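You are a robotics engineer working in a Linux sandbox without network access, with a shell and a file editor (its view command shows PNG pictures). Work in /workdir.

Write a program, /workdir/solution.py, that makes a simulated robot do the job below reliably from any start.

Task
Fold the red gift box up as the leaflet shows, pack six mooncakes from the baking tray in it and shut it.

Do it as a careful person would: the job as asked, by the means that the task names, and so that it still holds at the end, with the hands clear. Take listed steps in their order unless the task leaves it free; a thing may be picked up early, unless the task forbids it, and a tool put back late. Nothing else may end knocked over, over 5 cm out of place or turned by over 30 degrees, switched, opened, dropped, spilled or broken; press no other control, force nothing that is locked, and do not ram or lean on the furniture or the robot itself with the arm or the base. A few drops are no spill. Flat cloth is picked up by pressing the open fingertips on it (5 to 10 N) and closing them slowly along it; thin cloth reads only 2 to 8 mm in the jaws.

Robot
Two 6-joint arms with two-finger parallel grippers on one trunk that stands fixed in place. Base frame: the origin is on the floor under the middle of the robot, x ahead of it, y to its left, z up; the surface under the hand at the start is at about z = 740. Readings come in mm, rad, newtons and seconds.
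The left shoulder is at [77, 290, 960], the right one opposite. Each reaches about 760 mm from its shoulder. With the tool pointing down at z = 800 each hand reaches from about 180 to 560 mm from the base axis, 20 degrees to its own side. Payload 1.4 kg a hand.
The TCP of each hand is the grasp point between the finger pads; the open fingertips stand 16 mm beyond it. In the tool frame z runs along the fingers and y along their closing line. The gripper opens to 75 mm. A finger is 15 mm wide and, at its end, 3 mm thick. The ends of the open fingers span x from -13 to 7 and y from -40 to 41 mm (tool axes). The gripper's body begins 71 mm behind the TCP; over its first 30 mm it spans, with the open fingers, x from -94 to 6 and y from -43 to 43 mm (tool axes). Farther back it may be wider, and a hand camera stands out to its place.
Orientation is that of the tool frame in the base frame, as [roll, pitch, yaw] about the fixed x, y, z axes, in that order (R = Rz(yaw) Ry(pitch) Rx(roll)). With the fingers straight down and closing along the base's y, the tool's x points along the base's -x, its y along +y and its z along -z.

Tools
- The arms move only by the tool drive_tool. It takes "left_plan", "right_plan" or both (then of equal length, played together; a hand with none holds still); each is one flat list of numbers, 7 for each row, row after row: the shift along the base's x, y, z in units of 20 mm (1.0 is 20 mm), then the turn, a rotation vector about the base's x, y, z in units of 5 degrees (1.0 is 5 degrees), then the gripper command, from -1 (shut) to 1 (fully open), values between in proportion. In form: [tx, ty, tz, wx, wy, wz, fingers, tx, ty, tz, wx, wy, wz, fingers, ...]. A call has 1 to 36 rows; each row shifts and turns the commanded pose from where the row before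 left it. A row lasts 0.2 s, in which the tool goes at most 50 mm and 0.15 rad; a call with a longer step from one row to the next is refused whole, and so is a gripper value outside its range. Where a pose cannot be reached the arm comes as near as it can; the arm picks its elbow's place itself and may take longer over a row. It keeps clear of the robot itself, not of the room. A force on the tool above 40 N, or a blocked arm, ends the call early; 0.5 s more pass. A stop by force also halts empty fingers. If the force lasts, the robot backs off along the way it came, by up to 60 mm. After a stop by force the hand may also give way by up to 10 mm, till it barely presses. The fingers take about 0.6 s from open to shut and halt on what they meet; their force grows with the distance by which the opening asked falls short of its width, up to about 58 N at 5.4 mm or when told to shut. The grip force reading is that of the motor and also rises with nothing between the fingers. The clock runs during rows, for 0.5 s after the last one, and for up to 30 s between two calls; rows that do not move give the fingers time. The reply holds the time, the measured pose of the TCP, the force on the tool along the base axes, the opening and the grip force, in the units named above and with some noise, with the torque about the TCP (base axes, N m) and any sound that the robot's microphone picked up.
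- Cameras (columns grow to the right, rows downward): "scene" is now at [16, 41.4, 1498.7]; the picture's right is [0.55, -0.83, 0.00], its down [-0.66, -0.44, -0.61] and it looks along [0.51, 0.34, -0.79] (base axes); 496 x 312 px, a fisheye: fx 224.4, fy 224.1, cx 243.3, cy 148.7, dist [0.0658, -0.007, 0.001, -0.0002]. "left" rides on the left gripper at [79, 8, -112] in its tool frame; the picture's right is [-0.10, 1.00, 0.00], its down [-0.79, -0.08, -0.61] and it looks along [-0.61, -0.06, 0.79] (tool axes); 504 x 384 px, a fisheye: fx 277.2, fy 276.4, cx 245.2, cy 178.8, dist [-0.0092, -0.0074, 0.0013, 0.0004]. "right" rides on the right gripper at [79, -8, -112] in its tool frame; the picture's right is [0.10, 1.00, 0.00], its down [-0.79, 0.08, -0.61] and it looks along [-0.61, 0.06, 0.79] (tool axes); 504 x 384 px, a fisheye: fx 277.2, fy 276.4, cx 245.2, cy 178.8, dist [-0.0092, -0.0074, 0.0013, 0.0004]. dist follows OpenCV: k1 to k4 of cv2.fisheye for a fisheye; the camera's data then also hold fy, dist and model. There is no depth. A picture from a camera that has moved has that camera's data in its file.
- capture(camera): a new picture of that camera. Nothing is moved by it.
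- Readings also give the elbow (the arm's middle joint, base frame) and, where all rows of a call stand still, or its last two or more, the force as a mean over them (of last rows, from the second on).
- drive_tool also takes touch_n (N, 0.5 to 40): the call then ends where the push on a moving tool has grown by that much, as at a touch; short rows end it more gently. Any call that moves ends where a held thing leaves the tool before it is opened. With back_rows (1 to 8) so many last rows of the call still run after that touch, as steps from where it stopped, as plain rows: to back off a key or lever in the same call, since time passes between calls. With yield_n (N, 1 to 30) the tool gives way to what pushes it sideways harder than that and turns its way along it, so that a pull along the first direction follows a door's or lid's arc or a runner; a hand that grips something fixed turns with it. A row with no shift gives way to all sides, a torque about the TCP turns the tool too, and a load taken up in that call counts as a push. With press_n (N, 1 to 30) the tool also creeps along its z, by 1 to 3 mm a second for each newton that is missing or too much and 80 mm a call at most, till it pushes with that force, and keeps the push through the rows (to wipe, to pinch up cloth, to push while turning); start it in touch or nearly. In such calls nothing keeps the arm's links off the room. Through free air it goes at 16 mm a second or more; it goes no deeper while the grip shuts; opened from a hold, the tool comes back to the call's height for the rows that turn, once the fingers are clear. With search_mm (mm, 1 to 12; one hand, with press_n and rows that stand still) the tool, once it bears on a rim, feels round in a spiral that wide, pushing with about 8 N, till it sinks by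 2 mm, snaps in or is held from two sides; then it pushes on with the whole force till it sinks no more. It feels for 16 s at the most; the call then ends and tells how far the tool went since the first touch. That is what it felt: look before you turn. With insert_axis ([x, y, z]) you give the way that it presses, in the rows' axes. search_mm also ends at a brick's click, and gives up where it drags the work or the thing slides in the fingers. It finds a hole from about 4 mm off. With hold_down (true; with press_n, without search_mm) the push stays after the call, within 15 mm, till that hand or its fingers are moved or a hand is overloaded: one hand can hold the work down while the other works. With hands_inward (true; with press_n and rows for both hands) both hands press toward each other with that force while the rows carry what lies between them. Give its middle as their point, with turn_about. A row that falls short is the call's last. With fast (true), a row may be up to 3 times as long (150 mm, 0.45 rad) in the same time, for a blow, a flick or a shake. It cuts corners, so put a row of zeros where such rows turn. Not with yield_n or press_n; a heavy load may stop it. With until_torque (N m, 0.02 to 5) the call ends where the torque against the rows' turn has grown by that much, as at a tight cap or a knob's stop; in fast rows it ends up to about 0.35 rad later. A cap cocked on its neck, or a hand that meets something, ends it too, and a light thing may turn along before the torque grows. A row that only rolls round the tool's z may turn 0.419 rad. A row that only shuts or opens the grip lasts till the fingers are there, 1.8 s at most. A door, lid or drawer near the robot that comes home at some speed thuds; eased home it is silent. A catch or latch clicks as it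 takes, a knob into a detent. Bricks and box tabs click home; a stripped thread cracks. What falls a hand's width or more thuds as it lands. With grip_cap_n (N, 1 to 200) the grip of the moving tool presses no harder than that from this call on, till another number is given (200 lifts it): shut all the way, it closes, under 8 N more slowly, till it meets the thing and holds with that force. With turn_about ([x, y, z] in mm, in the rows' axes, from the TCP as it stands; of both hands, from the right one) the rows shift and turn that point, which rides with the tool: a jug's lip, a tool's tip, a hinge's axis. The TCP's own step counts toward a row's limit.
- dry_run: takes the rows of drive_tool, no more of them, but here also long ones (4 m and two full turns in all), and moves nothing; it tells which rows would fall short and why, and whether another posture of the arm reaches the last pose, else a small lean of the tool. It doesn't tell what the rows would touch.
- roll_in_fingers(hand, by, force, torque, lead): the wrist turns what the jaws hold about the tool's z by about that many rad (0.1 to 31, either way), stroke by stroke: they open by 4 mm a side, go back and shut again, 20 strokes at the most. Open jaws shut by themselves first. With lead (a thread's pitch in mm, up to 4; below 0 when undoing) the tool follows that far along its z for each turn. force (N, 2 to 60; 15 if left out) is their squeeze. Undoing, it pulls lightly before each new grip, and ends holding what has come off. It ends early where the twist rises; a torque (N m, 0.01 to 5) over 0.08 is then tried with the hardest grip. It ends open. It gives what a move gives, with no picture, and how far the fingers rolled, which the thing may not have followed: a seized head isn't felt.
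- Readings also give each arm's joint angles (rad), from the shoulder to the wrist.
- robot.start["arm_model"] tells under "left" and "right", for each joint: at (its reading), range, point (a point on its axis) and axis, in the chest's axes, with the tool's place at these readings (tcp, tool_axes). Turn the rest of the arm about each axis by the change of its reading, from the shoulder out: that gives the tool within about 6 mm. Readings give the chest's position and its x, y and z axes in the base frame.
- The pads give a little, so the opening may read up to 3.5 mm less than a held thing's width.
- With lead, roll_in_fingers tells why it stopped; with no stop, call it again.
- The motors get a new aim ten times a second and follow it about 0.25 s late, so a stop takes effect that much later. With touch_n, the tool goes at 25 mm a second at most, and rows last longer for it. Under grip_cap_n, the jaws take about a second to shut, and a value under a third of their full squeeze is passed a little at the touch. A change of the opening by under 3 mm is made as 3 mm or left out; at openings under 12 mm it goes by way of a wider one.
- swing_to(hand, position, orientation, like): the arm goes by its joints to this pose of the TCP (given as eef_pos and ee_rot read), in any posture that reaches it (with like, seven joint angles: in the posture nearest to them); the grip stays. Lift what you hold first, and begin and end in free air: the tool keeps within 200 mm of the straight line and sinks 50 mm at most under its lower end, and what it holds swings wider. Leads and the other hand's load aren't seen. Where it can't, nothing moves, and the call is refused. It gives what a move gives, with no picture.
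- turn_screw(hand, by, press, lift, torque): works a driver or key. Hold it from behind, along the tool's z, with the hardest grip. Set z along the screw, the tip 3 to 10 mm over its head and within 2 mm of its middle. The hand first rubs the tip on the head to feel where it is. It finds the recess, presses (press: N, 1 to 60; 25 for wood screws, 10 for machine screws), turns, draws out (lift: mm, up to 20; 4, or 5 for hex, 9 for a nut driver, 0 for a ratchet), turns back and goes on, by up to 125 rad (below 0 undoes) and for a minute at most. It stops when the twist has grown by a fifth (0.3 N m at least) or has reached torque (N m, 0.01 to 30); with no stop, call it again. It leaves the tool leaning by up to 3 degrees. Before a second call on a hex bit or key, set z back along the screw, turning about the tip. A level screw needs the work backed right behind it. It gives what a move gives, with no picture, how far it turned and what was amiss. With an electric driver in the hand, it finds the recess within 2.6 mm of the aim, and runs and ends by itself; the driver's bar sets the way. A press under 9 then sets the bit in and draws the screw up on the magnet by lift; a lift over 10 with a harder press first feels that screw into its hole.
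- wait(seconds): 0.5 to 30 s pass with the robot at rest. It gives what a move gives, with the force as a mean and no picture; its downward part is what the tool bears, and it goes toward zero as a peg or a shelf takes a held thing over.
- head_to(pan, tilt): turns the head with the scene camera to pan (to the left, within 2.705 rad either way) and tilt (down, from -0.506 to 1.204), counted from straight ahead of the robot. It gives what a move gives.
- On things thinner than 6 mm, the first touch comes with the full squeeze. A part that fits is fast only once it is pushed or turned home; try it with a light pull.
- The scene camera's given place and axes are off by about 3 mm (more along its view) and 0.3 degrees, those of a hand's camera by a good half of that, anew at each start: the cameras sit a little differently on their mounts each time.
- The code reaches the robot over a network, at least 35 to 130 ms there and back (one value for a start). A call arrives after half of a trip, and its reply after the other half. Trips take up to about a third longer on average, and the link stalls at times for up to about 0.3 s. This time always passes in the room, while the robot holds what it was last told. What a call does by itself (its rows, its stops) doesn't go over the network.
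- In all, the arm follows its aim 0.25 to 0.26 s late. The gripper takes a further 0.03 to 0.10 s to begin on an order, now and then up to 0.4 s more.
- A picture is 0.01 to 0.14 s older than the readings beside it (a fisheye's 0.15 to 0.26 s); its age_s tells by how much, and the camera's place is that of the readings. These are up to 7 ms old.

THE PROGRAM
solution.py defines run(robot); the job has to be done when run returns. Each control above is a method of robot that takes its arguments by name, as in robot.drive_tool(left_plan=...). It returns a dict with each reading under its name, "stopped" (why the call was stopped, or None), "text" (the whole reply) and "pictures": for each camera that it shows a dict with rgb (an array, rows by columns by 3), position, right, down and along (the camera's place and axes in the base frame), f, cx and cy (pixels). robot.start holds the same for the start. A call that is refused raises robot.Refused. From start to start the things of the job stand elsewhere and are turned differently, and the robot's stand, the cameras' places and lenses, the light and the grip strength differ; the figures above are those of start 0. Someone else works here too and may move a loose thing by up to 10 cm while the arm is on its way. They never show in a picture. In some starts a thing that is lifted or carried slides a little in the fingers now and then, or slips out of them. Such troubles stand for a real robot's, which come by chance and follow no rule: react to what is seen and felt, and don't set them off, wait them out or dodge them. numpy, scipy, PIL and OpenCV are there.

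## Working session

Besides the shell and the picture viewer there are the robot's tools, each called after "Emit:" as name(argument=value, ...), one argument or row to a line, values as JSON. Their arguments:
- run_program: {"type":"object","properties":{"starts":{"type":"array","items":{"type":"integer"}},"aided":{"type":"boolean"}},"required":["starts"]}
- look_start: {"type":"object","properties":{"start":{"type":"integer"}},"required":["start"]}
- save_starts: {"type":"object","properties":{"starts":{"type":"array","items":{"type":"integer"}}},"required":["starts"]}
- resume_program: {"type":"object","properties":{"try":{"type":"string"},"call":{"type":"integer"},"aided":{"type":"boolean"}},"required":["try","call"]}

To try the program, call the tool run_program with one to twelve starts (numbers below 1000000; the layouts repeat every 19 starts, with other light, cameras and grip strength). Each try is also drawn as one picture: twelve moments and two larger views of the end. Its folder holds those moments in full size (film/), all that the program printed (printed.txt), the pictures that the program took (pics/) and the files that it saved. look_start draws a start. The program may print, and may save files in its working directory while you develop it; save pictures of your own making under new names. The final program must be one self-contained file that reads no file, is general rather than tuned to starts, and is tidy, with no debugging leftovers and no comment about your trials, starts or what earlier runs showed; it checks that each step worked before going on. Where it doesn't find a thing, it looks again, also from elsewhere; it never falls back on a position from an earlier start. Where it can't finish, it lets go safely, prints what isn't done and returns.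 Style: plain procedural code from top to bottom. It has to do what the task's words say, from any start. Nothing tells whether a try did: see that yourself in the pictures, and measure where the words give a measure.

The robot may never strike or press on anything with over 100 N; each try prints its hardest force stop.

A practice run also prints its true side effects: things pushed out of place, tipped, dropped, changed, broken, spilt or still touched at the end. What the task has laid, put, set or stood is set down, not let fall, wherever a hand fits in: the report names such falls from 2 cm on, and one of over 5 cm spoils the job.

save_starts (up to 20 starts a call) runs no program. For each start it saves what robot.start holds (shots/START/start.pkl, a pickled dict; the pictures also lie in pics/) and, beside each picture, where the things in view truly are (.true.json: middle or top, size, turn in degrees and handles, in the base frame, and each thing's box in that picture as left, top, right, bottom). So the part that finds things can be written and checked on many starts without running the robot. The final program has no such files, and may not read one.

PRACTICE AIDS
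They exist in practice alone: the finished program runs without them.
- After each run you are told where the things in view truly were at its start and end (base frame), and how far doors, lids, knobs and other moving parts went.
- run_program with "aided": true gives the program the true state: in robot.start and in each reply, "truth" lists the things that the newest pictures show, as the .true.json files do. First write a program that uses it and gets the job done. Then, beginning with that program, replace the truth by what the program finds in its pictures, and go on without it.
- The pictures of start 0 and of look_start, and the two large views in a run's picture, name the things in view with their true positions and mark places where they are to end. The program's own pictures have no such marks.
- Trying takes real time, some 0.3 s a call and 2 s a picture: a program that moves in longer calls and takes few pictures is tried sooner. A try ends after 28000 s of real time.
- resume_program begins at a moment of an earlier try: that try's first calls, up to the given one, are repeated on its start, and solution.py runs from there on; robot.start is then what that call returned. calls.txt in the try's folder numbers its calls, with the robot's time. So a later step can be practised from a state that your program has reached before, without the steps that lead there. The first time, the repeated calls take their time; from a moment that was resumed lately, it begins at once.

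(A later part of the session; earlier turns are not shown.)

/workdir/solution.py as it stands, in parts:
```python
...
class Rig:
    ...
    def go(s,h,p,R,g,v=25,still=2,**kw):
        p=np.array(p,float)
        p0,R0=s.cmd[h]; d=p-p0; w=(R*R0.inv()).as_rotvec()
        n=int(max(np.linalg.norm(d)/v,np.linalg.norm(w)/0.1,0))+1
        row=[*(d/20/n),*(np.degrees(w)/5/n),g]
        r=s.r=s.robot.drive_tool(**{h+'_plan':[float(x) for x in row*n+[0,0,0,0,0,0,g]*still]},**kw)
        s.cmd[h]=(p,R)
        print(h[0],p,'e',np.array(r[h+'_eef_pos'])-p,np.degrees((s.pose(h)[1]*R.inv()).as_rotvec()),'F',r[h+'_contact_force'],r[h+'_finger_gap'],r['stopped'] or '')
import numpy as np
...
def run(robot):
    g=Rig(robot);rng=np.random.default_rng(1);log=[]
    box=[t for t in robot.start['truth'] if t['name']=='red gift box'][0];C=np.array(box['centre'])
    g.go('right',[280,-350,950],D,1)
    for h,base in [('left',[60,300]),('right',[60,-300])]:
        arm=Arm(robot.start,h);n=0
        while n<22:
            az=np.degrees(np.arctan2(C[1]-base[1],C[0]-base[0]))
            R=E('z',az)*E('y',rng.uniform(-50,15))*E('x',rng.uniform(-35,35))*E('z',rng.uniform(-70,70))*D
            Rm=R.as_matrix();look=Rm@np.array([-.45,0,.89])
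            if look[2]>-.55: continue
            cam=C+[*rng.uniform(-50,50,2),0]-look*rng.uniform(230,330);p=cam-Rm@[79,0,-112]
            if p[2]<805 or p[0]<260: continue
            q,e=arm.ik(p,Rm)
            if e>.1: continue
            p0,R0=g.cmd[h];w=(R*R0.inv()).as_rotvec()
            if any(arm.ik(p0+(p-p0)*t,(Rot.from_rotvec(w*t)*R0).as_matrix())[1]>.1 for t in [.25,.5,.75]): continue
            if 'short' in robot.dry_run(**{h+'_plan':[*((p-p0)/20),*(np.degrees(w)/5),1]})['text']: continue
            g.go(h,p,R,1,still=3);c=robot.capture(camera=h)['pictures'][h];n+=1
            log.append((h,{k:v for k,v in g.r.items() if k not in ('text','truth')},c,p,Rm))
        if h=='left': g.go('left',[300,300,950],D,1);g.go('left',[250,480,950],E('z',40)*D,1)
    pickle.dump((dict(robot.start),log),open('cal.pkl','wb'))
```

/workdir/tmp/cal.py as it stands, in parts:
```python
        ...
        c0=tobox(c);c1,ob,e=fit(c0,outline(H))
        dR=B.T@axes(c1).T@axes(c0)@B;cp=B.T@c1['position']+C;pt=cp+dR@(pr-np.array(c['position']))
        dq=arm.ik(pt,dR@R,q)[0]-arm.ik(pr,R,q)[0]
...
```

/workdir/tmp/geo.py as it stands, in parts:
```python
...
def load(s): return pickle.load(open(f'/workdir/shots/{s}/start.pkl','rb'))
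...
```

```bash
mkdir -p /workdir/src; cd /workdir/src; cat > p1_base.py <<'E'
"""Fold the red gift box, pack six mooncakes from the tray in it and shut it.

Lengths are in mm.  The box frame has its origin on the table under the middle of the box's
floor, u (x) toward the lid, v (y) to the left and z up.  Poses are 4 x 4 matrices.
"""
from types import SimpleNamespace

import cv2
import numpy as np
from scipy.ndimage import gaussian_filter, map_coordinates
from scipy.spatial.transform import Rotation

HANDS = ("left", "right")
TABLE = 740.0
X, Y, Z = np.eye(3)


class Failed(Exception):
    """A step did not work out and cannot be repaired."""


# ---------------------------------------------------------------- geometry

def unit(v):
    v = np.asarray(v, float)
    return v / (np.linalg.norm(v, axis=-1, keepdims=True) + 1e-12)


def turn(axis, degrees):
    """Rotation matrix about a unit axis."""
    x, y, z = axis
    k = np.array([[0, -z, y], [z, 0, -x], [-y, x, 0]])
    a = np.radians(degrees)
    return np.eye(3) + np.sin(a) * k + (1 - np.cos(a)) * k @ k


def from_rotvec(w):
    """Rotation matrix of a rotation vector given in degrees."""
    return turn(unit(w), np.linalg.norm(w))


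def to_rotvec(rot):
    """Rotation vector of a matrix, in degrees."""
    s = np.array([rot[2, 1] - rot[1, 2], rot[0, 2] - rot[2, 0], rot[1, 0] - rot[0, 1]]) / 2
    c = (np.trace(rot) - 1) / 2
    if c < -0.9:
        return Rotation.from_matrix(rot).as_rotvec(degrees=True)
    return unit(s) * np.degrees(np.arctan2(np.linalg.norm(s), c))


def pose(rot=np.eye(3), place=(0, 0, 0)):
    t = np.eye(4)
    t[:3, :3], t[:3, 3] = rot, place
    return t


def inverse(t):
    return pose(t[:3, :3].T, -t[:3, :3].T @ t[:3, 3])


def carry(t, points):
    return np.asarray(points, float) @ t[:3, :3].T + t[:3, 3]


def about(point, axis, degrees):
    """The motion that turns about the line through a point."""
    rot = turn(axis, degrees)
    return pose(rot, point - rot @ point)


def shifted(t, by):
    return pose(t[:3, :3], t[:3, 3] + by)


def nudged(t, step):
    """Shift a pose by step[:3] and turn it about its own origin by step[3:]."""
    return pose(from_rotvec(step[3:]) @ t[:3, :3], t[:3, 3] + step[:3])


def difference(a, b):
    """The step that nudges pose b into pose a."""
    return np.r_[a[:3, 3] - b[:3, 3], to_rotvec(a[:3, :3] @ b[:3, :3].T)]


# ---------------------------------------------------------------- the arms

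JOINTS = [0, 1, 3, 4, 5, 6]
TIP = 16.0
DOWN = np.diag([-1.0, 1.0, -1.0])


def arm_from(model, chest):
    return SimpleNamespace(
        at=np.degrees(model["at"])[JOINTS], range=np.degrees(model["range"])[JOINTS],
        points=np.array(model["point"])[JOINTS] + chest, axes=unit(np.array(model["axis"])[JOINTS]),
        tool=pose(Rotation.from_matrix(np.transpose(model["tool_axes"])).as_matrix(), model["tcp"] + chest))


def chain(arm, q):
    """Tool pose, and a point and the axis of each joint, at joint angles q (degrees)."""
    rot, shift = np.eye(3), np.zeros(3)
    points, axes = np.empty((6, 3)), np.empty((6, 3))
    for i in range(6):
        points[i], axes[i] = rot @ arm.points[i] + shift, rot @ arm.axes[i]
        rot = rot @ turn(arm.axes[i], q[i] - arm.at[i])
        shift = points[i] - rot @ arm.points[i]
    return pose(rot, shift) @ arm.tool, points, axes


def joints_for(arm, target, q, margin=1.0):
    """Joint angles for a tool pose, and by how much they miss it."""
    weight = np.array([1, 1, 1, 3, 3, 3])
    for _ in range(40):
        tool, points, axes = chain(arm, q)
        error = difference(target, tool) * weight
        if np.linalg.norm(error) < 0.03:
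            break
        jac = np.vstack([np.radians(np.cross(axes, tool[:3, 3] - points)).T, 3 * axes.T])
        step = np.linalg.solve(jac.T @ jac + 0.01 * np.eye(6), jac.T @ error)
        new = np.clip(q + step * min(1, 25 / np.abs(step).max()), arm.range[:, 0] + margin, arm.range[:, 1] - margin)
        if np.abs(new - q).max() < 0.002:
            break
        q = new
    return q, np.linalg.norm(error)


def weight_on_joints(tool, points, axes):
    """Rough torque of the arm's own weight about each joint, N m."""
    centres = [(points[1] + points[2]) / 2, (points[2] + points[3]) / 2, points[4], (points[5] + tool[:3, 3]) / 2]
    torque = np.zeros(6)
    for centre, mass, last in zip(centres, (1.4, 1.0, 0.8, 0.8), (2, 3, 4, 6)):
        arm = centre - points[:last]
        torque[:last] -= 9.81e-3 * mass * (axes[:last, 0] * arm[:, 1] - axes[:last, 1] * arm[:, 0])
    return torque


# What an arm's readings hide: joint offsets, sag, play, an offset of the tool, an offset of the
# whole arm, the seat of the camera, and a remainder that changes from pose to pose.
OFFSET, SAG, PLAY, TOOL, STAND, SEAT, REST = (slice(6 * i, 6 * i + 6) for i in range(7))
ARM_SPREAD = np.r_[1.2, 1, 1.5, 2, 1.2, 2,  0, 0.06, 0.12, 0.5, 0.5, 0.5,  [0.08] * 6,  3, 3, 4, 0.3, 0.3, 0.8,
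                   3, 3, 3, 0.3, 0.5, 0.3,  1.5, 1.5, 1.5, 0.2, 0.2, 0.2,  0.7, 0.7, 0.5, 0.12, 0.12, 0.12]
ARM_USUAL = np.zeros(42)
ARM_USUAL[SAG] = 0, 0.06, 0.05, 0.5, 0.6, 0.6


def true_tool(arm, q, read, sense, hidden):
    """Where the tool really is when it reads so, its joints having last turned in this sense."""
    tool, points, axes = chain(arm, q)
    bent = chain(arm, q + hidden[OFFSET] + hidden[SAG] * weight_on_joints(tool, points, axes) + hidden[PLAY] * sense)[0]
    real = nudged(read, difference(bent, tool)) @ nudged(np.eye(4), hidden[TOOL])
    middle = np.array([350, 130, TABLE])
    real = shifted(nudged(np.eye(4), hidden[STAND]) @ shifted(real, -middle), middle)
    return nudged(real, hidden[REST])


def gripper_parts(gap):
    """Convex pieces of the gripper in the tool frame: two fingers in two pieces each, body, wrist, camera."""
    def slab(x0, x1, y0, y1, z):
        return [(x, y, z) for x in (x0, x1) for y in (y0, y1)]
    parts = []
    for s in (1, -1):
        y = s * gap / 2
        knuckle = slab(-28, 6, y, y + s * 7, -13)
        parts.append(slab(-6, 6, y, y + s * 2, TIP) + knuckle)
        parts.append(knuckle + slab(-62, 6, y, y + s * 22, -50) + slab(-94, 6, y, y + s * 23, -70))
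    parts.append(slab(-94, 6, -43, 43, -62) + slab(-94, 6, -43, 43, -95))
    parts.append(slab(-78, -10, -34, 34, -95) + slab(-78, -10, -34, 34, -200))
    parts.append(slab(64, 98, -22, 22, -100) + slab(64, 98, -22, 22, -135) + slab(-15, -10, -6, 6, -130))
    return [np.array(p, float) for p in parts]


# ---------------------------------------------------------------- the box

CARD = 3.0


def both_ways(half):
    return half + [(u, -v) for u, v in half[::-1]]


def blank_panels():
    """Each panel of the flat blank: its parent, a point and the axis of its crease, its outline."""
    panels = {
        "floor": (None, (0, 0), Y, both_ways([(-76.5, 101.5), (76.5, 101.5)])),
        "front": ("floor", (-76.5, 0), Y, both_ways([(-125.5, 103), (-76.5, 103)])),
        "top": ("front", (-125.5, 0), Y, both_ways([(-132.4, 99), (-125.5, 99)])),
        "inner": ("top", (-132.4, 0), Y, both_ways([(-179, 38.5), (-182, 39.5), (-182, 71), (-179, 73), (-179, 96.3), (-132.4, 99)])),
        "back": ("floor", (76.5, 0), -Y, both_ways([(76.5, 102), (125.7, 102)])),
        "lid": ("back", (125.7, 0), -Y, both_ways([(125.7, 97), (270, 97)])),
        "flap": ("lid", (270, 0), -Y, both_ways([(270, 91.8), (311, 81)])),
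    }
    for name, s in (("left", 1), ("right", -1)):
        sided = {
            "side": ("floor", (0, 101.5), s * X, [(-73.3, 101.5), (-73.3, 151.2), (73.3, 151.2), (73.3, 101.5)]),
            "front ear": (name + " side", (-73.3, 127), Y, [(-73.3, 105), (-132.3, 105), (-132.3, 139.5), (-110, 149.2), (-73.3, 149.2)]),
            "back ear": (name + " side", (73.3, 127), -Y, [(73.3, 105), (73.3, 149.2), (108, 149.2), (130.4, 139.5), (130.4, 105)]),
            "wing": ("lid", (198, 97), s * X, [(132.5, 97), (133.5, 102), (139.4, 110.7), (147.5, 120.2), (162, 130.4),
                                               (178.7, 138.6), (247.4, 138.6), (263.5, 97)]),
        }
        for part, (parent, (u, v), axis, outline) in sided.items():
            panels[f"{name} {part}"] = (parent, (u, s * v), axis, [(a, s * b) for a, b in outline][::s])
    return {name: SimpleNamespace(parent=parent, pivot=np.array([*pivot, CARD / 2]), axis=axis, outline=np.array(outline, float))
            for name, (parent, pivot, axis, outline) in panels.items()}


PANELS = blank_panels()
CREASES = list(PANELS)[1:]


def panel_poses(angles):
    """For each panel, the motion from the flat blank to its place, with creases bent by these angles."""
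    poses = {"floor": np.eye(4)}
    for name in CREASES:
        p = PANELS[name]
        poses[name] = poses[p.parent] @ about(p.pivot, p.axis, angles.get(name, 0.0))
    return poses

E
cat > p2_belief.py <<'E'

# ---------------------------------------------------------------- what the program knows

# One Gaussian belief holds the box's pose, its creases, the seat of the head's camera and what
# each arm's readings hide.  Every picture refines it.
BOX, BENDS, HEAD = slice(0, 6), slice(6, 20), slice(20, 26)
ARMS = {"left": slice(26, 68), "right": slice(68, 110)}
S = SimpleNamespace()


def begin(robot):
    S.robot, S.now = robot, robot.start
    S.arm = {h: arm_from(robot.start["arm_model"][h], np.array(robot.start["chest position"])) for h in HANDS}
    S.aim = {h: read_pose(h) for h in HANDS}
    S.gap = {h: S.now[h + "_finger_gap"] for h in HANDS}
    S.sense = {h: np.zeros(6) for h in HANDS}
    S.bias = {h: np.zeros(6) for h in HANDS}
    S.goal = {h: None for h in HANDS}
    S.push = {h: np.zeros(3) for h in HANDS}
    S.mean = np.r_[350, 150, TABLE, np.zeros(23), ARM_USUAL, ARM_USUAL]
    S.cov = np.diag(np.r_[100, 100, 0.05, 0.01, 0.01, 45, [0.3] * 14, 2.5, 2.5, 4, 0.3, 0.3, 0.3, ARM_SPREAD, ARM_SPREAD] ** 2)


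def read_pose(hand):
    return pose(Rotation.from_euler("xyz", S.now[hand + "_ee_rot"]).as_matrix(), S.now[hand + "_eef_pos"])


def read_joints(hand):
    return joints_for(S.arm[hand], read_pose(hand), np.degrees(S.now[hand + "_joint angles"])[JOINTS], -2)[0]


def tool_pose(hand):
    return true_tool(S.arm[hand], read_joints(hand), read_pose(hand), S.sense[hand], S.mean[ARMS[hand]])


def box_pose(values=None):
    x, y, z, roll, pitch, yaw = S.mean[BOX] if values is None else values
    return pose(turn(Z, yaw) @ from_rotvec([roll, pitch, 0]), (x, y, z))


def bends():
    return dict(zip(CREASES, S.mean[BENDS]))


def forget(index, value, spread):
    """Replace one entry of the belief by a fresh guess."""
    S.cov[index, :] = S.cov[:, index] = 0
    S.mean[index], S.cov[index, index] = value, spread ** 2


def expect(crease, angle, spread):
    forget(BENDS.start + CREASES.index(crease), angle, spread)


def box_may_have_moved(by):
    for index, spread in ((0, by), (1, by), (5, by / 2.5)):
        S.cov[index, index] += spread ** 2


def take_reply(reply):
    """Note new readings.  The pose-dependent remainder of an arm's error fades as the arm moves."""
    before = {h: read_joints(h) for h in HANDS}
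    S.now = reply
    for h in HANDS:
        moved = read_joints(h) - before[h]
        S.sense[h] = np.clip(S.sense[h] + moved / 0.3, -1, 1)
        keep = np.exp(-np.linalg.norm(moved) / 40)
        rest = np.arange(110)[ARMS[h]][REST]
        S.mean[rest] *= keep
        S.cov[rest, :] *= keep
        S.cov[:, rest] *= keep
        S.cov[rest, rest] += (1 - keep ** 2) * ARM_SPREAD[REST] ** 2

E
cat > p3_move.py <<'E'

# ---------------------------------------------------------------- moving

LAG = np.array([0.22, 0.72, 0.55, 0.6, 0.58, 0.45])      # degrees that friction holds each joint back
GIVE = np.array([0.7, 0.7, 0.7, 1.4, 5.0, 5.0])          # degrees that each joint yields per N m


def step_to(tool, gap=None, push=(0, 0, 0), speed=110):
    """A waypoint: true tool pose, opening, force to press with there (N), and speed on the way (mm/s)."""
    return SimpleNamespace(tool=tool, gap=gap, push=np.array(push, float), speed=speed)


def joints_to_reach(hand, tool, q):
    """The joint readings at which the tool truly has this pose, and by how much they miss."""
    arm, hidden = S.arm[hand], S.mean[ARMS[hand]]
    for _ in range(3):
        read = chain(arm, q)[0]
        error = difference(true_tool(arm, q, read, S.sense[hand], hidden), read)
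        before, (q, miss) = q, joints_for(arm, nudged(tool, -error), q, 2.0)
        if np.abs(q - before).max() < 2:
            break
    return q, miss


def aim_for(hand, q, sense, push):
    """The pose to command so that the soft arm comes to rest at q, pressing with this force."""
    arm = S.arm[hand]
    tool, points, axes = chain(arm, q)
    torque = np.cross(axes, carry(tool, TIP * Z) - points) @ push / 1000
    ahead = q + S.bias[hand] + LAG * sense + GIVE * torque
    return chain(arm, np.clip(ahead, arm.range[:, 0] + 1.2, arm.range[:, 1] - 1.2))[0]


def rows_through(hand, waypoints, counts):
    """Commanded poses and openings, one for each row, along the waypoints."""
    last = S.goal[hand] or step_to(tool_pose(hand))
    q, sense, gap, rows = read_joints(hand), S.sense[hand].copy(), S.gap[hand], []
    for point, count in zip(waypoints, counts):
        step, gap_end = difference(point.tool, last.tool), gap if point.gap is None else point.gap
        for t in np.arange(1, count + 1) / count:
            before, (q, miss) = q, joints_to_reach(hand, nudged(last.tool, t * step), q)
            if miss > 12:
                raise Failed(f"the {hand} hand cannot reach {np.round(point.tool[:3, 3])}")
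            sense = np.clip(sense + (q - before) / 0.15, -1, 1)
            rows.append((aim_for(hand, q, sense, last.push + t * (point.push - last.push)), gap + t * (gap_end - gap)))
        last, gap = point, gap_end
    return rows


def send(rows, **options):
    """Play rows of commanded poses and openings, given for one hand or both."""
    steps = {}
    for hand, sequence in rows.items():
        poses = [S.aim[hand]] + [aim for aim, _ in sequence]
        steps[hand] = [difference(b, a) for a, b in zip(poses, poses[1:])]
    plans = {hand: [] for hand in rows}
    for i in range(len(next(iter(rows.values())))):
        pieces = int(max(max(np.linalg.norm(s[i][:3]) / 48, np.linalg.norm(s[i][3:]) / 8.3) for s in steps.values())) + 1
        for hand in rows:
            opening = np.clip(rows[hand][i][1] / 37.5 - 1, -1, 1)
            plans[hand] += [[*(steps[hand][i][:3] / 20 / pieces), *(steps[hand][i][3:] / 5 / pieces), opening]] * pieces
    for first in range(0, len(next(iter(plans.values()))), 36):
        reply = S.robot.drive_tool(**{h + "_plan": np.ravel(p[first:first + 36]).tolist() for h, p in plans.items()}, **options)
        take_reply(reply)
        trace("drive", reply, rows)
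        if reply["stopped"]:
            for hand in rows:
                S.aim[hand], S.goal[hand] = read_pose(hand), None
            return False
    for hand, sequence in rows.items():
        S.aim[hand], S.gap[hand] = sequence[-1]
    return True


def move(paths, **options):
    """Take one hand or both through their waypoints, in step with each other."""
    counts = []
    for i in range(len(next(iter(paths.values())))):
        need = 1
        for hand, path in paths.items():
            last = path[i - 1] if i else S.goal[hand] or step_to(tool_pose(hand))
            step = difference(path[i].tool, last.tool)
            gap = next((p.gap for p in path[:i][::-1] if p.gap is not None), S.gap[hand])
            squeeze = 0 if path[i].gap is None else abs(path[i].gap - gap)
            far = max(np.linalg.norm(step[:3]), 3.2 * np.linalg.norm(step[3:]), squeeze, 2 * np.linalg.norm(path[i].push - last.push))
            need = max(need, int(np.ceil(far / (0.2 * path[i].speed))))
        counts.append(need)
    rows = {hand: rows_through(hand, path, counts) for hand, path in paths.items()}
    for hand, path in paths.items():
        S.goal[hand] = path[-1]
    return send(rows, **options)


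def go(hand, *waypoints, **options):
    return move({hand: list(waypoints)}, **options)


def settle(hand, tolerance=1.0, tries=4):
    """In free air: creep joint by joint until the tool is where it was sent."""
    arm, goal = S.arm[hand], S.goal[hand]
    for _ in range(tries):
        if np.linalg.norm(carry(tool_pose(hand), TIP * Z) - carry(goal.tool, TIP * Z)) < tolerance:
            return
        q = read_joints(hand)
        want = joints_to_reach(hand, goal.tool, q)[0]
        aimed = joints_for(arm, S.aim[hand], q, 0)[0]
        error = want - q
        lead = aimed - q - S.bias[hand]
        against = np.maximum(0.7 * LAG - lead * np.sign(error), 0)
        ahead = aimed + np.where(np.abs(error) > 0.06, error + against * np.sign(error), 0)
        send({hand: [(chain(arm, ahead)[0], S.gap[hand])] * 2})

E
cat > p4_vision.py <<'E'

# ---------------------------------------------------------------- seeing

def project(view, points):
    """Pixels of base-frame points in a fisheye picture."""
    q = (np.asarray(points, float) - view.pose[:3, 3]) @ view.pose[:3, :3]
    r = np.hypot(q[..., 0], q[..., 1]) + 1e-9
    a = np.arctan2(r, q[..., 2])
    d = a * np.polyval([*view.dist[::-1], 1], np.minimum(a, 1.6) ** 2) / r
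    return view.centre + view.focal * q[..., :2] * d[..., None]


def rays(view, pixels):
    p = (np.asarray(pixels, float) - view.centre) / view.focal
    d = np.linalg.norm(p, axis=-1) + 1e-9
    a = d
    for _ in range(8):
        a = d / np.polyval([*view.dist[::-1], 1], a ** 2)
    return np.concatenate([p * (np.sin(a) / d)[..., None], np.cos(a)[..., None]], -1) @ view.pose[:3, :3].T


def on_level(view, pixels, z):
    r = rays(view, pixels)
    return view.pose[:3, 3] + r * ((z - view.pose[2, 3]) / np.minimum(r[..., 2], -1e-3))[..., None]


def camera_pose(view, mean):
    """Where the camera truly stood, under these values of the belief."""
    if view.name == "scene":
        return view.given @ nudged(np.eye(4), mean[HEAD])
    hidden = mean[ARMS[view.name]]
    tool = true_tool(S.arm[view.name], view.q, view.read, view.sense, hidden)
    return tool @ inverse(view.read) @ view.given @ nudged(np.eye(4), hidden[SEAT])


def fill_hull(mask, view, corners):
    """Mark in a mask what a convex body covers."""
    t = np.linspace(0, 1, 5)[:, None, None, None]
    points = (corners[:, None] * t + corners[None] * (1 - t)).reshape(-1, 3)
    points = points[unit(points - view.pose[:3, 3]) @ view.pose[:3, 2] > 0.1]
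    if len(points) > 3:
        cv2.fillConvexPoly(mask, cv2.convexHull(project(view, points).round().astype(np.int32)), 1)


def robot_mask(view):
    """The pixels that the robot itself may cover, and the lens's black corners."""
    mask = np.zeros(view.rgb.shape[:2], np.uint8)
    cube = np.array([(x, y, z) for x in (-1, 1) for y in (-1, 1) for z in (-1, 1)])
    for hand in HANDS:
        tool, parts = tool_pose(hand), gripper_parts(S.now[hand + "_finger_gap"])
        for part in parts[:-1] if hand == view.name else parts:
            fill_hull(mask, view, carry(tool, part))
        if hand != view.name:
            points = chain(S.arm[hand], read_joints(hand))[1]
            for a, b in zip(points, points[1:]):
                fill_hull(mask, view, np.vstack([a + 36 * cube, b + 36 * cube]))
    if view.name == "scene":
        for y in range(-350, 400, 100):
            fill_hull(mask, view, cube * (75, 50, 25) + (60, y, 830))
    black = (cv2.blur(view.rgb.max(2), (3, 3)) < 10).astype(np.uint8)
    return cv2.dilate(mask | black, np.ones((5, 5) if view.name == "scene" else (9, 9), np.uint8)) > 0


def take_picture(name):
    """A picture with its camera's pose, a map of how red each pixel is, and the robot's mask."""
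    reply = S.robot.capture(camera=name)
    shot = reply["pictures"][name]
    axes = Rotation.from_matrix(np.transpose([shot["right"], shot["down"], shot["along"]])).as_matrix()
    view = SimpleNamespace(name=name, rgb=np.asarray(shot["rgb"]), given=pose(axes, shot["position"]), dist=shot["dist"],
                           focal=np.array([shot["f"], shot["fy"]]), centre=np.array([shot["cx"], shot["cy"]]))
    if name != "scene":
        view.q, view.read, view.sense = read_joints(name), read_pose(name), S.sense[name].copy()
    view.pose = camera_pose(view, S.mean)
    view.smooth = gaussian_filter(view.rgb.astype(np.float32), (0.6, 0.6, 0))
    view.hidden = robot_mask(view)
    r, g, b = np.moveaxis(view.smooth, 2, 0)
    view.red = (r - g > 0.38 * r) & (r - g > 12) & (g - b < 0.5 * (r - g))
    trace("picture", reply, view)
    return view


def edge_samples():
    """Points along the cut edges of the blank and its slots: panel, place and outward direction."""
    samples = []
    for index, panel in enumerate(PANELS.values()):
        outline = panel.outline
        for a, b in zip(outline, np.roll(outline, -1, 0)):
            length, along = np.linalg.norm(b - a), unit(b - a)
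            for s in np.linspace(3, length - 3, int(length / 5)) if length > 8 else ():
                samples.append((index, *(a + s * along), -along[1], along[0]))
    samples = np.array(samples)
    return samples[:, 0].astype(int), samples[:, 1:3], samples[:, 3:5]


EDGE_PANEL, EDGE_PLACE, EDGE_OUT = edge_samples()


def placed_panels(box, angles):
    """The pose of each panel in the base frame, as one array."""
    return box_pose(box) @ np.array(list(panel_poses(dict(zip(CREASES, angles))).values()))


def box_silhouette(view, panels):
    """The box as it would look: for each pixel (at twice the resolution) whether card covers it."""
    mask = np.zeros(np.multiply(view.rgb.shape[:2], 2), np.uint8)
    t = np.linspace(0, 1, 8, endpoint=False)[None, :, None]
    for place, panel in zip(panels, PANELS.values()):
        rim = (panel.outline[:, None] * (1 - t) + np.roll(panel.outline, -1, 0)[:, None] * t).reshape(-1, 2)
        for z in (0, CARD / 2, CARD):
            pixels = project(view, carry(place, np.c_[rim, np.full(len(rim), z)]))
            cv2.fillPoly(mask, [np.round(32 * pixels + 8).astype(np.int32)], 1, shift=4)
    return mask


def at_pixels(image, pixels, order=0, outside=0):
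    return map_coordinates(image, [pixels[..., 1], pixels[..., 0]], order=order, cval=outside)


def outline_points(view, panels):
    """The edge samples that lie on the box's outline in this view: panel, place in it, pixel, outward normal."""
    places = panels[EDGE_PANEL]

    def pixel(flat, z):
        local = np.c_[flat, np.broadcast_to(z, len(flat))]
        return project(view, np.einsum("nij,nj->ni", places[:, :3, :3], local) + places[:, :3, 3])
    middle = pixel(EDGE_PLACE, CARD / 2)
    along = pixel(EDGE_PLACE + EDGE_OUT[:, ::-1] * (1, -1), CARD / 2) - middle
    normal = unit(along[:, ::-1] * (1, -1))
    normal *= np.sign(((pixel(EDGE_PLACE + EDGE_OUT, CARD / 2) - middle) * normal).sum(1))[:, None]
    z = np.where(((pixel(EDGE_PLACE, CARD) - middle) * normal).sum(1) > 0, CARD, 0)
    pixels = pixel(EDGE_PLACE, z)
    card = box_silhouette(view, panels)
    good = np.linalg.norm(along, axis=1) > 0.08
    for s, covered in ((-1.5, 1), (1.5, 0), (3.5, 0)):
        good &= (at_pixels(card, 2 * (pixels + s * normal) + 0.5, outside=2) == covered)
        good &= at_pixels(view.hidden.view(np.uint8), pixels + s * normal, outside=1) == 0
    return EDGE_PANEL[good], np.c_[EDGE_PLACE, z][good], pixels[good], normal[good]


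def find_edges(view, pixels, normals, reach):
    """Along each normal, the nearest place within reach where red card ends: offset, and whether found."""
    s = np.arange(-np.ceil(reach.max()) - 3, np.ceil(reach.max()) + 3.1, 0.5)
    line = pixels[:, None] + s[None, :, None] * normals[:, None]
    r, g, b = (at_pixels(view.smooth[..., i], line, 1, np.nan) for i in range(3))
    red, hidden = r - g, at_pixels(view.hidden.view(np.uint8), line, outside=1) > 0
    share = red / (r + 8)
    ends = (share[:, :-10] > 0.36) & (g - b < 0.5 * red)[:, :-10] & (red[:, 10:] < 0.45 * red[:, :-10]) & (share[:, 10:] < 0.27)
    ends &= ~hidden[:, 10:] & ~hidden[:, :-10] & (np.abs(s[5:-5]) <= reach[:, None])
    score = np.where(ends, np.nan_to_num(red[:, 4:-6] - red[:, 6:-4]) / (1 + (s[5:-5] / reach[:, None]) ** 2), 0)
    best = score.argmax(1)
    window = red[np.arange(len(best))[:, None], best[:, None] + np.arange(11)]
    inside = (window - window[:, -1:]) / (window[:, :1] - window[:, -1:] + 1e-6)
    offset = s[best] - 0.25 + 0.5 * np.clip(inside, -0.2, 1.2).sum(1)
    return np.nan_to_num(offset), (score.max(1) > 0) & np.isfinite(offset)


def fit_box(view):
    """Fit camera pose, box pose and creases to the box's outline in a picture, starting from the belief."""
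    view.pose = start = camera_pose(view, S.mean)
    link = np.zeros((26, 110))
    link[6:, :20] = np.eye(20)
    for i in np.arange(110)[HEAD if view.name == "scene" else ARMS[view.name]]:
        link[:6, i] = difference(camera_pose(view, S.mean + 0.1 * np.eye(110)[i]), start) / 0.1
    prior = link @ S.cov @ link.T + 1e-6 * np.eye(26)
    firm, spread, y = np.linalg.inv(prior), prior, np.zeros(26)

    def place(y):
        view.pose = nudged(start, y[:6])
        return placed_panels(S.mean[BOX] + y[6:12], S.mean[BENDS] + y[12:])
    for shrink in (1, 0.7, 0.5, 0.35, 0.2, 0.1, 0, 0):
        panel, local, pixels, normals = outline_points(view, place(y))
        if len(panel) < 12:
            view.pose = start
            return None
        jac = np.empty((len(panel), 26))
        for i in range(26):
            places = place(y + 0.05 * np.eye(26)[i])[panel]
            moved = project(view, np.einsum("nij,nj->ni", places[:, :3, :3], local) + places[:, :3, 3])
            jac[:, i] = ((moved - pixels) * normals).sum(1) / 0.05
        doubt = np.sqrt(np.einsum("ni,ij,nj->n", jac, spread + shrink ** 2 * prior, jac))
        reach = np.clip(2.5 * doubt, 2.5, 40)
        offset, found = find_edges(view, pixels, normals, reach)
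        step = np.zeros(26)
        for scale in (1, 0.5, 0.25, 0.15):
            weight = found / (1 + ((offset - jac @ step) / np.maximum(scale * reach, 0.5)) ** 2) ** 2
            information = (jac.T * weight) @ jac
            spread = np.linalg.inv(firm + information)
            step = spread @ (jac.T @ (weight * offset) - firm @ y)
        y = y + step
    place(y)
    agree = found & (np.abs(offset - jac @ step) < 1.2)
    return SimpleNamespace(y=y, gain=S.cov @ link.T @ firm, shrink=prior - spread, agree=agree, panel=panel,
                           pixels=pixels, surprise=y @ firm @ y)


def accept(fit):
    S.mean = S.mean + fit.gain @ fit.y
    S.cov = S.cov - fit.gain @ fit.shrink @ fit.gain.T
    S.cov = (S.cov + S.cov.T) / 2


def search_box(view):
    """Find the box anywhere on the table, with its creases as believed, by the red area it covers."""
    small = view.red[::2, ::2].astype(np.float32) - 0.5
    small[view.hidden[::2, ::2]] = 0
    points = []
    for place, panel in zip(panel_poses(bends()).values(), PANELS.values()):
        low, high = panel.outline.min(0), panel.outline.max(0)
        grid = np.mgrid[low[0] + 4:high[0]:16, low[1] + 4:high[1]:16].reshape(2, -1).T
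        grid = grid[[cv2.pointPolygonTest(panel.outline.astype(np.float32), tuple(p), False) > 0 for p in grid]]
        points.append(carry(place, np.c_[grid, np.zeros(len(grid))]))
    points = np.vstack(points)
    best = (-np.inf, None)
    places = np.mgrid[150:640:12, -150:480:12].reshape(2, -1).T
    for yaw in range(-60, 110, 5):
        cloud = points @ turn(Z, yaw).T + TABLE * Z
        score = at_pixels(small, project(view, cloud[None] + np.c_[places, 0 * places[:, 0]][:, None]) / 2).sum(1)
        best = max(best, (score.max(), (*places[score.argmax()], yaw)))
    for index, value, spread in zip((0, 1, 5), best[1], (10, 10, 4)):
        forget(index, value, spread)
    return best[0] / len(points)


def look(name):
    """Take a picture and learn from it.  Returns the share of the box's outline that was where the fit has it."""
    view = take_picture(name)
    fit = fit_box(view)
    trace("fit", fit, view)
    if fit is None:
        return 0.0
    if fit.agree.mean() > 0.5:
        accept(fit)
    return fit.agree.mean()

E
cat > dev.py <<'E'

# ---------------------------------------------------------------- development only
import pickle, os
np.set_printoptions(precision=1, suppress=True, linewidth=220)
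LOG = open('log.txt', 'w')
TRUE_NAMES = {'front wall': 'front', 'wall top': 'top', 'inner wall': 'inner', 'back wall': 'back', 'lid': 'lid', 'left lid wing': 'left wing', 'right lid wing': 'right wing'}
def log(*a):
    print(*a, file=LOG, flush=True)
def truth(reply=None):
    out = {}
    for t in (reply or S.last).get('truth', []):
        n = t['name']
        if n == 'red gift box': out['box'] = (*t['centre'], t['yaw'] + 90, t['tilt'])
        elif n.startswith('red gift box ') and 'now' in t:
            n = n[13:]; n = TRUE_NAMES.get(n, n)
            out[n if n in CREASES else 'flap'] = t['now']
    return out
def short(n): return ''.join(w[0] for w in n.split()) if ' ' in n else n
def tstr():
    t = truth()
    return ' '.join(f"{short(k)}={np.round(v).astype(int)}" for k, v in t.items() if k == 'box' or abs(v) >= 0.5)
S.calls = 0; S.shots = 0
def trace(kind, a, b):
    if kind == 'drive':
        S.calls += 1; S.last = a; B = inverse(box_pose())
        for h in b:
            tip = carry(B @ tool_pose(h), TIP * Z); g = S.goal[h]
            e = tip - carry(B @ g.tool, TIP * Z) if g else 0
            log(f"#{S.calls} t={a['time']:.0f} {h[0]} tip", tip, 'e', e, 'F', B[:3, :3] @ a[h + '_contact_force'], 'gap', a[h + '_finger_gap'], a[h + '_grip_force'], a['stopped'] or '', '|', tstr(), [l for l in a['text'].split('\n') if 'sound' in l or 'heard' in l or 'short' in l or 'click' in l] or '')
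    elif kind == 'picture':
        S.calls += 1; S.last = a
    elif kind == 'fit':
        fit, view = a, b; S.shots += 1
        im = cv2.resize(view.rgb[:, :, ::-1], None, fx=2, fy=2, interpolation=cv2.INTER_CUBIC)
        cs, _ = cv2.findContours(view.hidden.astype(np.uint8), cv2.RETR_LIST, cv2.CHAIN_APPROX_NONE)
        cv2.drawContours(im, [c * 2 for c in cs], -1, (200, 100, 0), 1)
        if fit is not None:
            for p, ok in zip(fit.pixels, fit.agree): cv2.circle(im, tuple(np.round(2 * p + .5).astype(int)), 1, (0, 255, 0) if ok else (0, 255, 255), -1)
            log(f"#{S.calls} look {view.name} n={len(fit.agree)} ok={fit.agree.mean():.2f} chi={fit.surprise:.0f} box", (S.mean[BOX] + fit.y[6:12])[[0, 1, 5]], 'cam', fit.y[:6], ' '.join(f'{short(k)}={v:.0f}' for k, v in zip(CREASES, S.mean[BENDS] + fit.y[12:]) if abs(v) > 1), '|', tstr())
        cv2.putText(im, f'#{S.calls}', (5, 25), 0, .8, (0, 255, 255), 2)
        cv2.imwrite(f'v{S.calls:03d}_{view.name}.jpg', im)
def save_state(name):
    pickle.dump({k: v for k, v in vars(S).items() if k != 'robot'}, open(f'state_{name}.pkl', 'wb')); log('STATE', name, 'after call', S.calls)
def load_state(robot, path):
    vars(S).update(pickle.load(open(path, 'rb'))); S.robot = robot
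E
cat > build.sh <<'E'
#!/bin/bash
cd /workdir/src; cat p1_base.py p2_belief.py p3_move.py p4_vision.py $( ls p[5-8]_*.py 2>/dev/null ) dev.py "$@" > ../solution.py; python3 -m py_compile ../solution.py
E
chmod +x build.sh
cat > x1.py <<'E'
def hand_rot(hand, place, lean, spin=0, roll=0):
    d = np.asarray(place)[:2] - S.arm[hand].points[0][:2]
    return turn(Z, np.degrees(np.arctan2(d[1], d[0]))) @ turn(Y, -lean) @ turn(X, roll) @ turn(Z, spin) @ DOWN
def run(robot):
    begin(robot)
    log(os.getcwd(), os.path.exists('/workdir/src/dev.py'))
    move({'left': [step_to(pose(hand_rot('left', (280, 400), 0), (280, 400, 1020)), 75)], 'right': [step_to(pose(hand_rot('right', (300, -300), 0), (300, -300, 1020)), 75)]})
    take_reply(robot.head_to(pan=0.35, tilt=1.1)); S.calls += 1
    view = take_picture('scene'); log('search', search_box(view), S.mean[BOX])
    fit = fit_box(view); trace('fit', fit, view); accept(fit)
    for hand, views in [('left', [(0, 0, 130, 5, 0, 0), (-30, 20, 80, 15, 45, 10), (0, 0, 80, 15, -35, -15)]), ('right', [(-30, -60, 130, 20, 0, 0), (-30, -50, 80, 35, -50, 10), (-30, -50, 80, 30, 30, -15)])]:
        for u, v, z, lean, spin, roll in views:
            p = carry(box_pose(), (u, v, z))
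            go(hand, step_to(pose(hand_rot(hand, p, lean, spin, roll), p), 75))
            settle(hand)
            look(hand)
        if hand == 'left': go('left', step_to(pose(hand_rot('left', (280, 400), 0), (280, 400, 950)), 75))
    go('right', step_to(pose(hand_rot('right', (300, -200), 0), (300, -200, 900)), 75))
    save_state('cal')
    for h in HANDS: log(h, *np.round(S.mean[ARMS[h]].reshape(7, 6), 2).tolist())
    rec = []
    for u, v, lean, spin in [(0, 0, 0, 0), (60, -60, 30, 0), (-40, 0, 10, 60)]:
        p = carry(box_pose(), (u, v, 3)); R = hand_rot('left', p, lean, spin); T = pose(R, p - R @ (TIP * Z))
        go('left', step_to(shifted(T, 30 * Z), 0), step_to(shifted(T, 5 * Z), 0, speed=40)); settle('left')
        for d in [(0, 0, 0), (0, 0, -5), (0, 0, -10), (0, 0, -20), (0, 0, -30), (5, 0, -30), (-5, 0, -30), (0, 5, -30), (0, -5, -30), (0, 0, -20), (0, 0, -10), (0, 0, 0)]:
            go('left', step_to(shifted(T, d), 0, speed=40), step_to(shifted(T, d), 0), step_to(shifted(T, d), 0))
            rec.append((read_joints('left'), joints_for(S.arm['left'], S.aim['left'], read_joints('left'), 0)[0], S.now['left_contact_force'], S.now['left_wrist_torque'], chain(S.arm['left'], read_joints('left'))))
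        go('left', step_to(shifted(T, 30 * Z), 0))
    pickle.dump(rec, open('rec.pkl', 'wb'))
E
./build.sh x1.py
```

```text
(no output)
```

Emit:
run_program(
  starts=[3],
  aided=true,
)

```text
start 3: the program ran to its end; ended at 119 s after 82 calls; force stops 5, the hardest at 48 N; side effects: none; picture: runs/007_start3/film.png
truly, at the start (base frame, mm): red gift box middle [357.0, 171.0, 741.0], turned -82.0 degrees; mooncake middle [305.0, -79.0, 756.0], turned 96.0 degrees; red gift box inside top [359.0, 171.0, 743.0], turned -82.0 degrees; mooncake middle [394.0, -149.0, 756.0], turned 147.0 degrees; mooncake middle [464.0, -61.0, 756.0], turned 164.0 degrees; mooncake middle [473.0, -140.0, 756.0], turned -179.0 degrees; mooncake middle [385.0, -70.0, 756.0], turned 130.0 degrees; mooncake middle [314.0, -158.0, 756.0], turned 113.0 degrees; red gift box front wall middle [257.0, 156.0, 741.0], turned to -0.0 degrees (shut 90.0, open 0.0); red gift box wall top middle [229.0, 152.0, 741.0], turned to -0.0 degrees (shut 90.0, open 0.0); red gift box inner wall middle [202.0, 148.0, 741.0], turned to -0.0 degrees (shut 90.0, open 0.0); red gift box right front ear middle [274.0, 31.0, 741.0], turned to -0.0 degrees (shut 90.0, open 0.0); red gift box right side middle [375.0, 46.0, 741.0], turned to 0.0 degrees (shut 90.0, open 0.0); red gift box back wall middle [457.0, 186.0, 741.0], turned to -0.0 degrees (shut 90.0, open 0.0); red gift box left front ear middle [237.0, 281.0, 741.0], turned to -0.0 degrees (shut 90.0, open 0.0); red gift box left side middle [339.0, 296.0, 741.0], turned to 0.0 degrees (shut 90.0, open 0.0)
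truly, at the end (base frame, mm): red gift box middle [375.0, 164.0, 742.0], turned -82.0 degrees; mooncake middle [305.0, -79.0, 756.0], turned 96.0 degrees; red gift box inside top [376.0, 164.0, 743.0], turned -82.0 degrees; mooncake middle [394.0, -149.0, 756.0], turned 147.0 degrees; mooncake middle [464.0, -61.0, 756.0], turned 164.0 degrees; mooncake middle [473.0, -140.0, 756.0], turned -179.0 degrees; mooncake middle [385.0, -70.0, 756.0], turned 130.0 degrees; mooncake middle [314.0, -158.0, 756.0], turned 113.0 degrees; red gift box front wall middle [274.0, 151.0, 742.0], turned to 0.0 degrees (shut 90.0, open 0.0); red gift box wall top middle [247.0, 147.0, 742.0], turned to -0.0 degrees (shut 90.0, open 0.0); red gift box inner wall middle [219.0, 143.0, 742.0], turned to -0.0 degrees (shut 90.0, open 0.0); red gift box left front ear middle [256.0, 275.0, 742.0], turned to 0.0 degrees (shut 90.0, open 0.0); red gift box left side middle [358.0, 289.0, 742.0], turned to 0.0 degrees (shut 90.0, open 0.0); red gift box right front ear middle [290.0, 26.0, 742.0], turned to 0.0 degrees (shut 90.0, open 0.0); red gift box right side middle [391.0, 39.0, 742.0], turned to 0.0 degrees (shut 90.0, open 0.0); red gift box back wall middle [475.0, 178.0, 742.0], turned to -0.0 degrees (shut 90.0, open 0.0)
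truly, parts that move: red gift box front wall turns from 90 (shut) to 0 (open) degrees: -0 at the start, -0 to -0 on the way, 0 at the end; red gift box wall top turns from 90 (shut) to 0 (open) degrees: -0 at the start, -0 to -0 on the way, -0 at the end; red gift box inner wall turns from 90 (shut) to 0 (open) degrees: -0 at the start, -0 to -0 on the way, -0 at the end; red gift box right front ear turns from 90 (shut) to 0 (open) degrees: -0 at the start, -0 to -0 on the way, 0 at the end; red gift box right side turns from 90 (shut) to 0 (open) degrees: 0 at the start, 0 to 0 on the way, 0 at the end; red gift box back wall turns from 90 (shut) to 0 (open) degrees: -0 at the start, -0 to -0 on the way, -0 at the end; red gift box left front ear turns from 90 (shut) to 0 (open) degrees: -0 at the start, -0 to -0 on the way, 0 at the end; red gift box left side turns from 90 (shut) to 0 (open) degrees: 0 at the start, 0 to 0 on the way, 0 at the end
```

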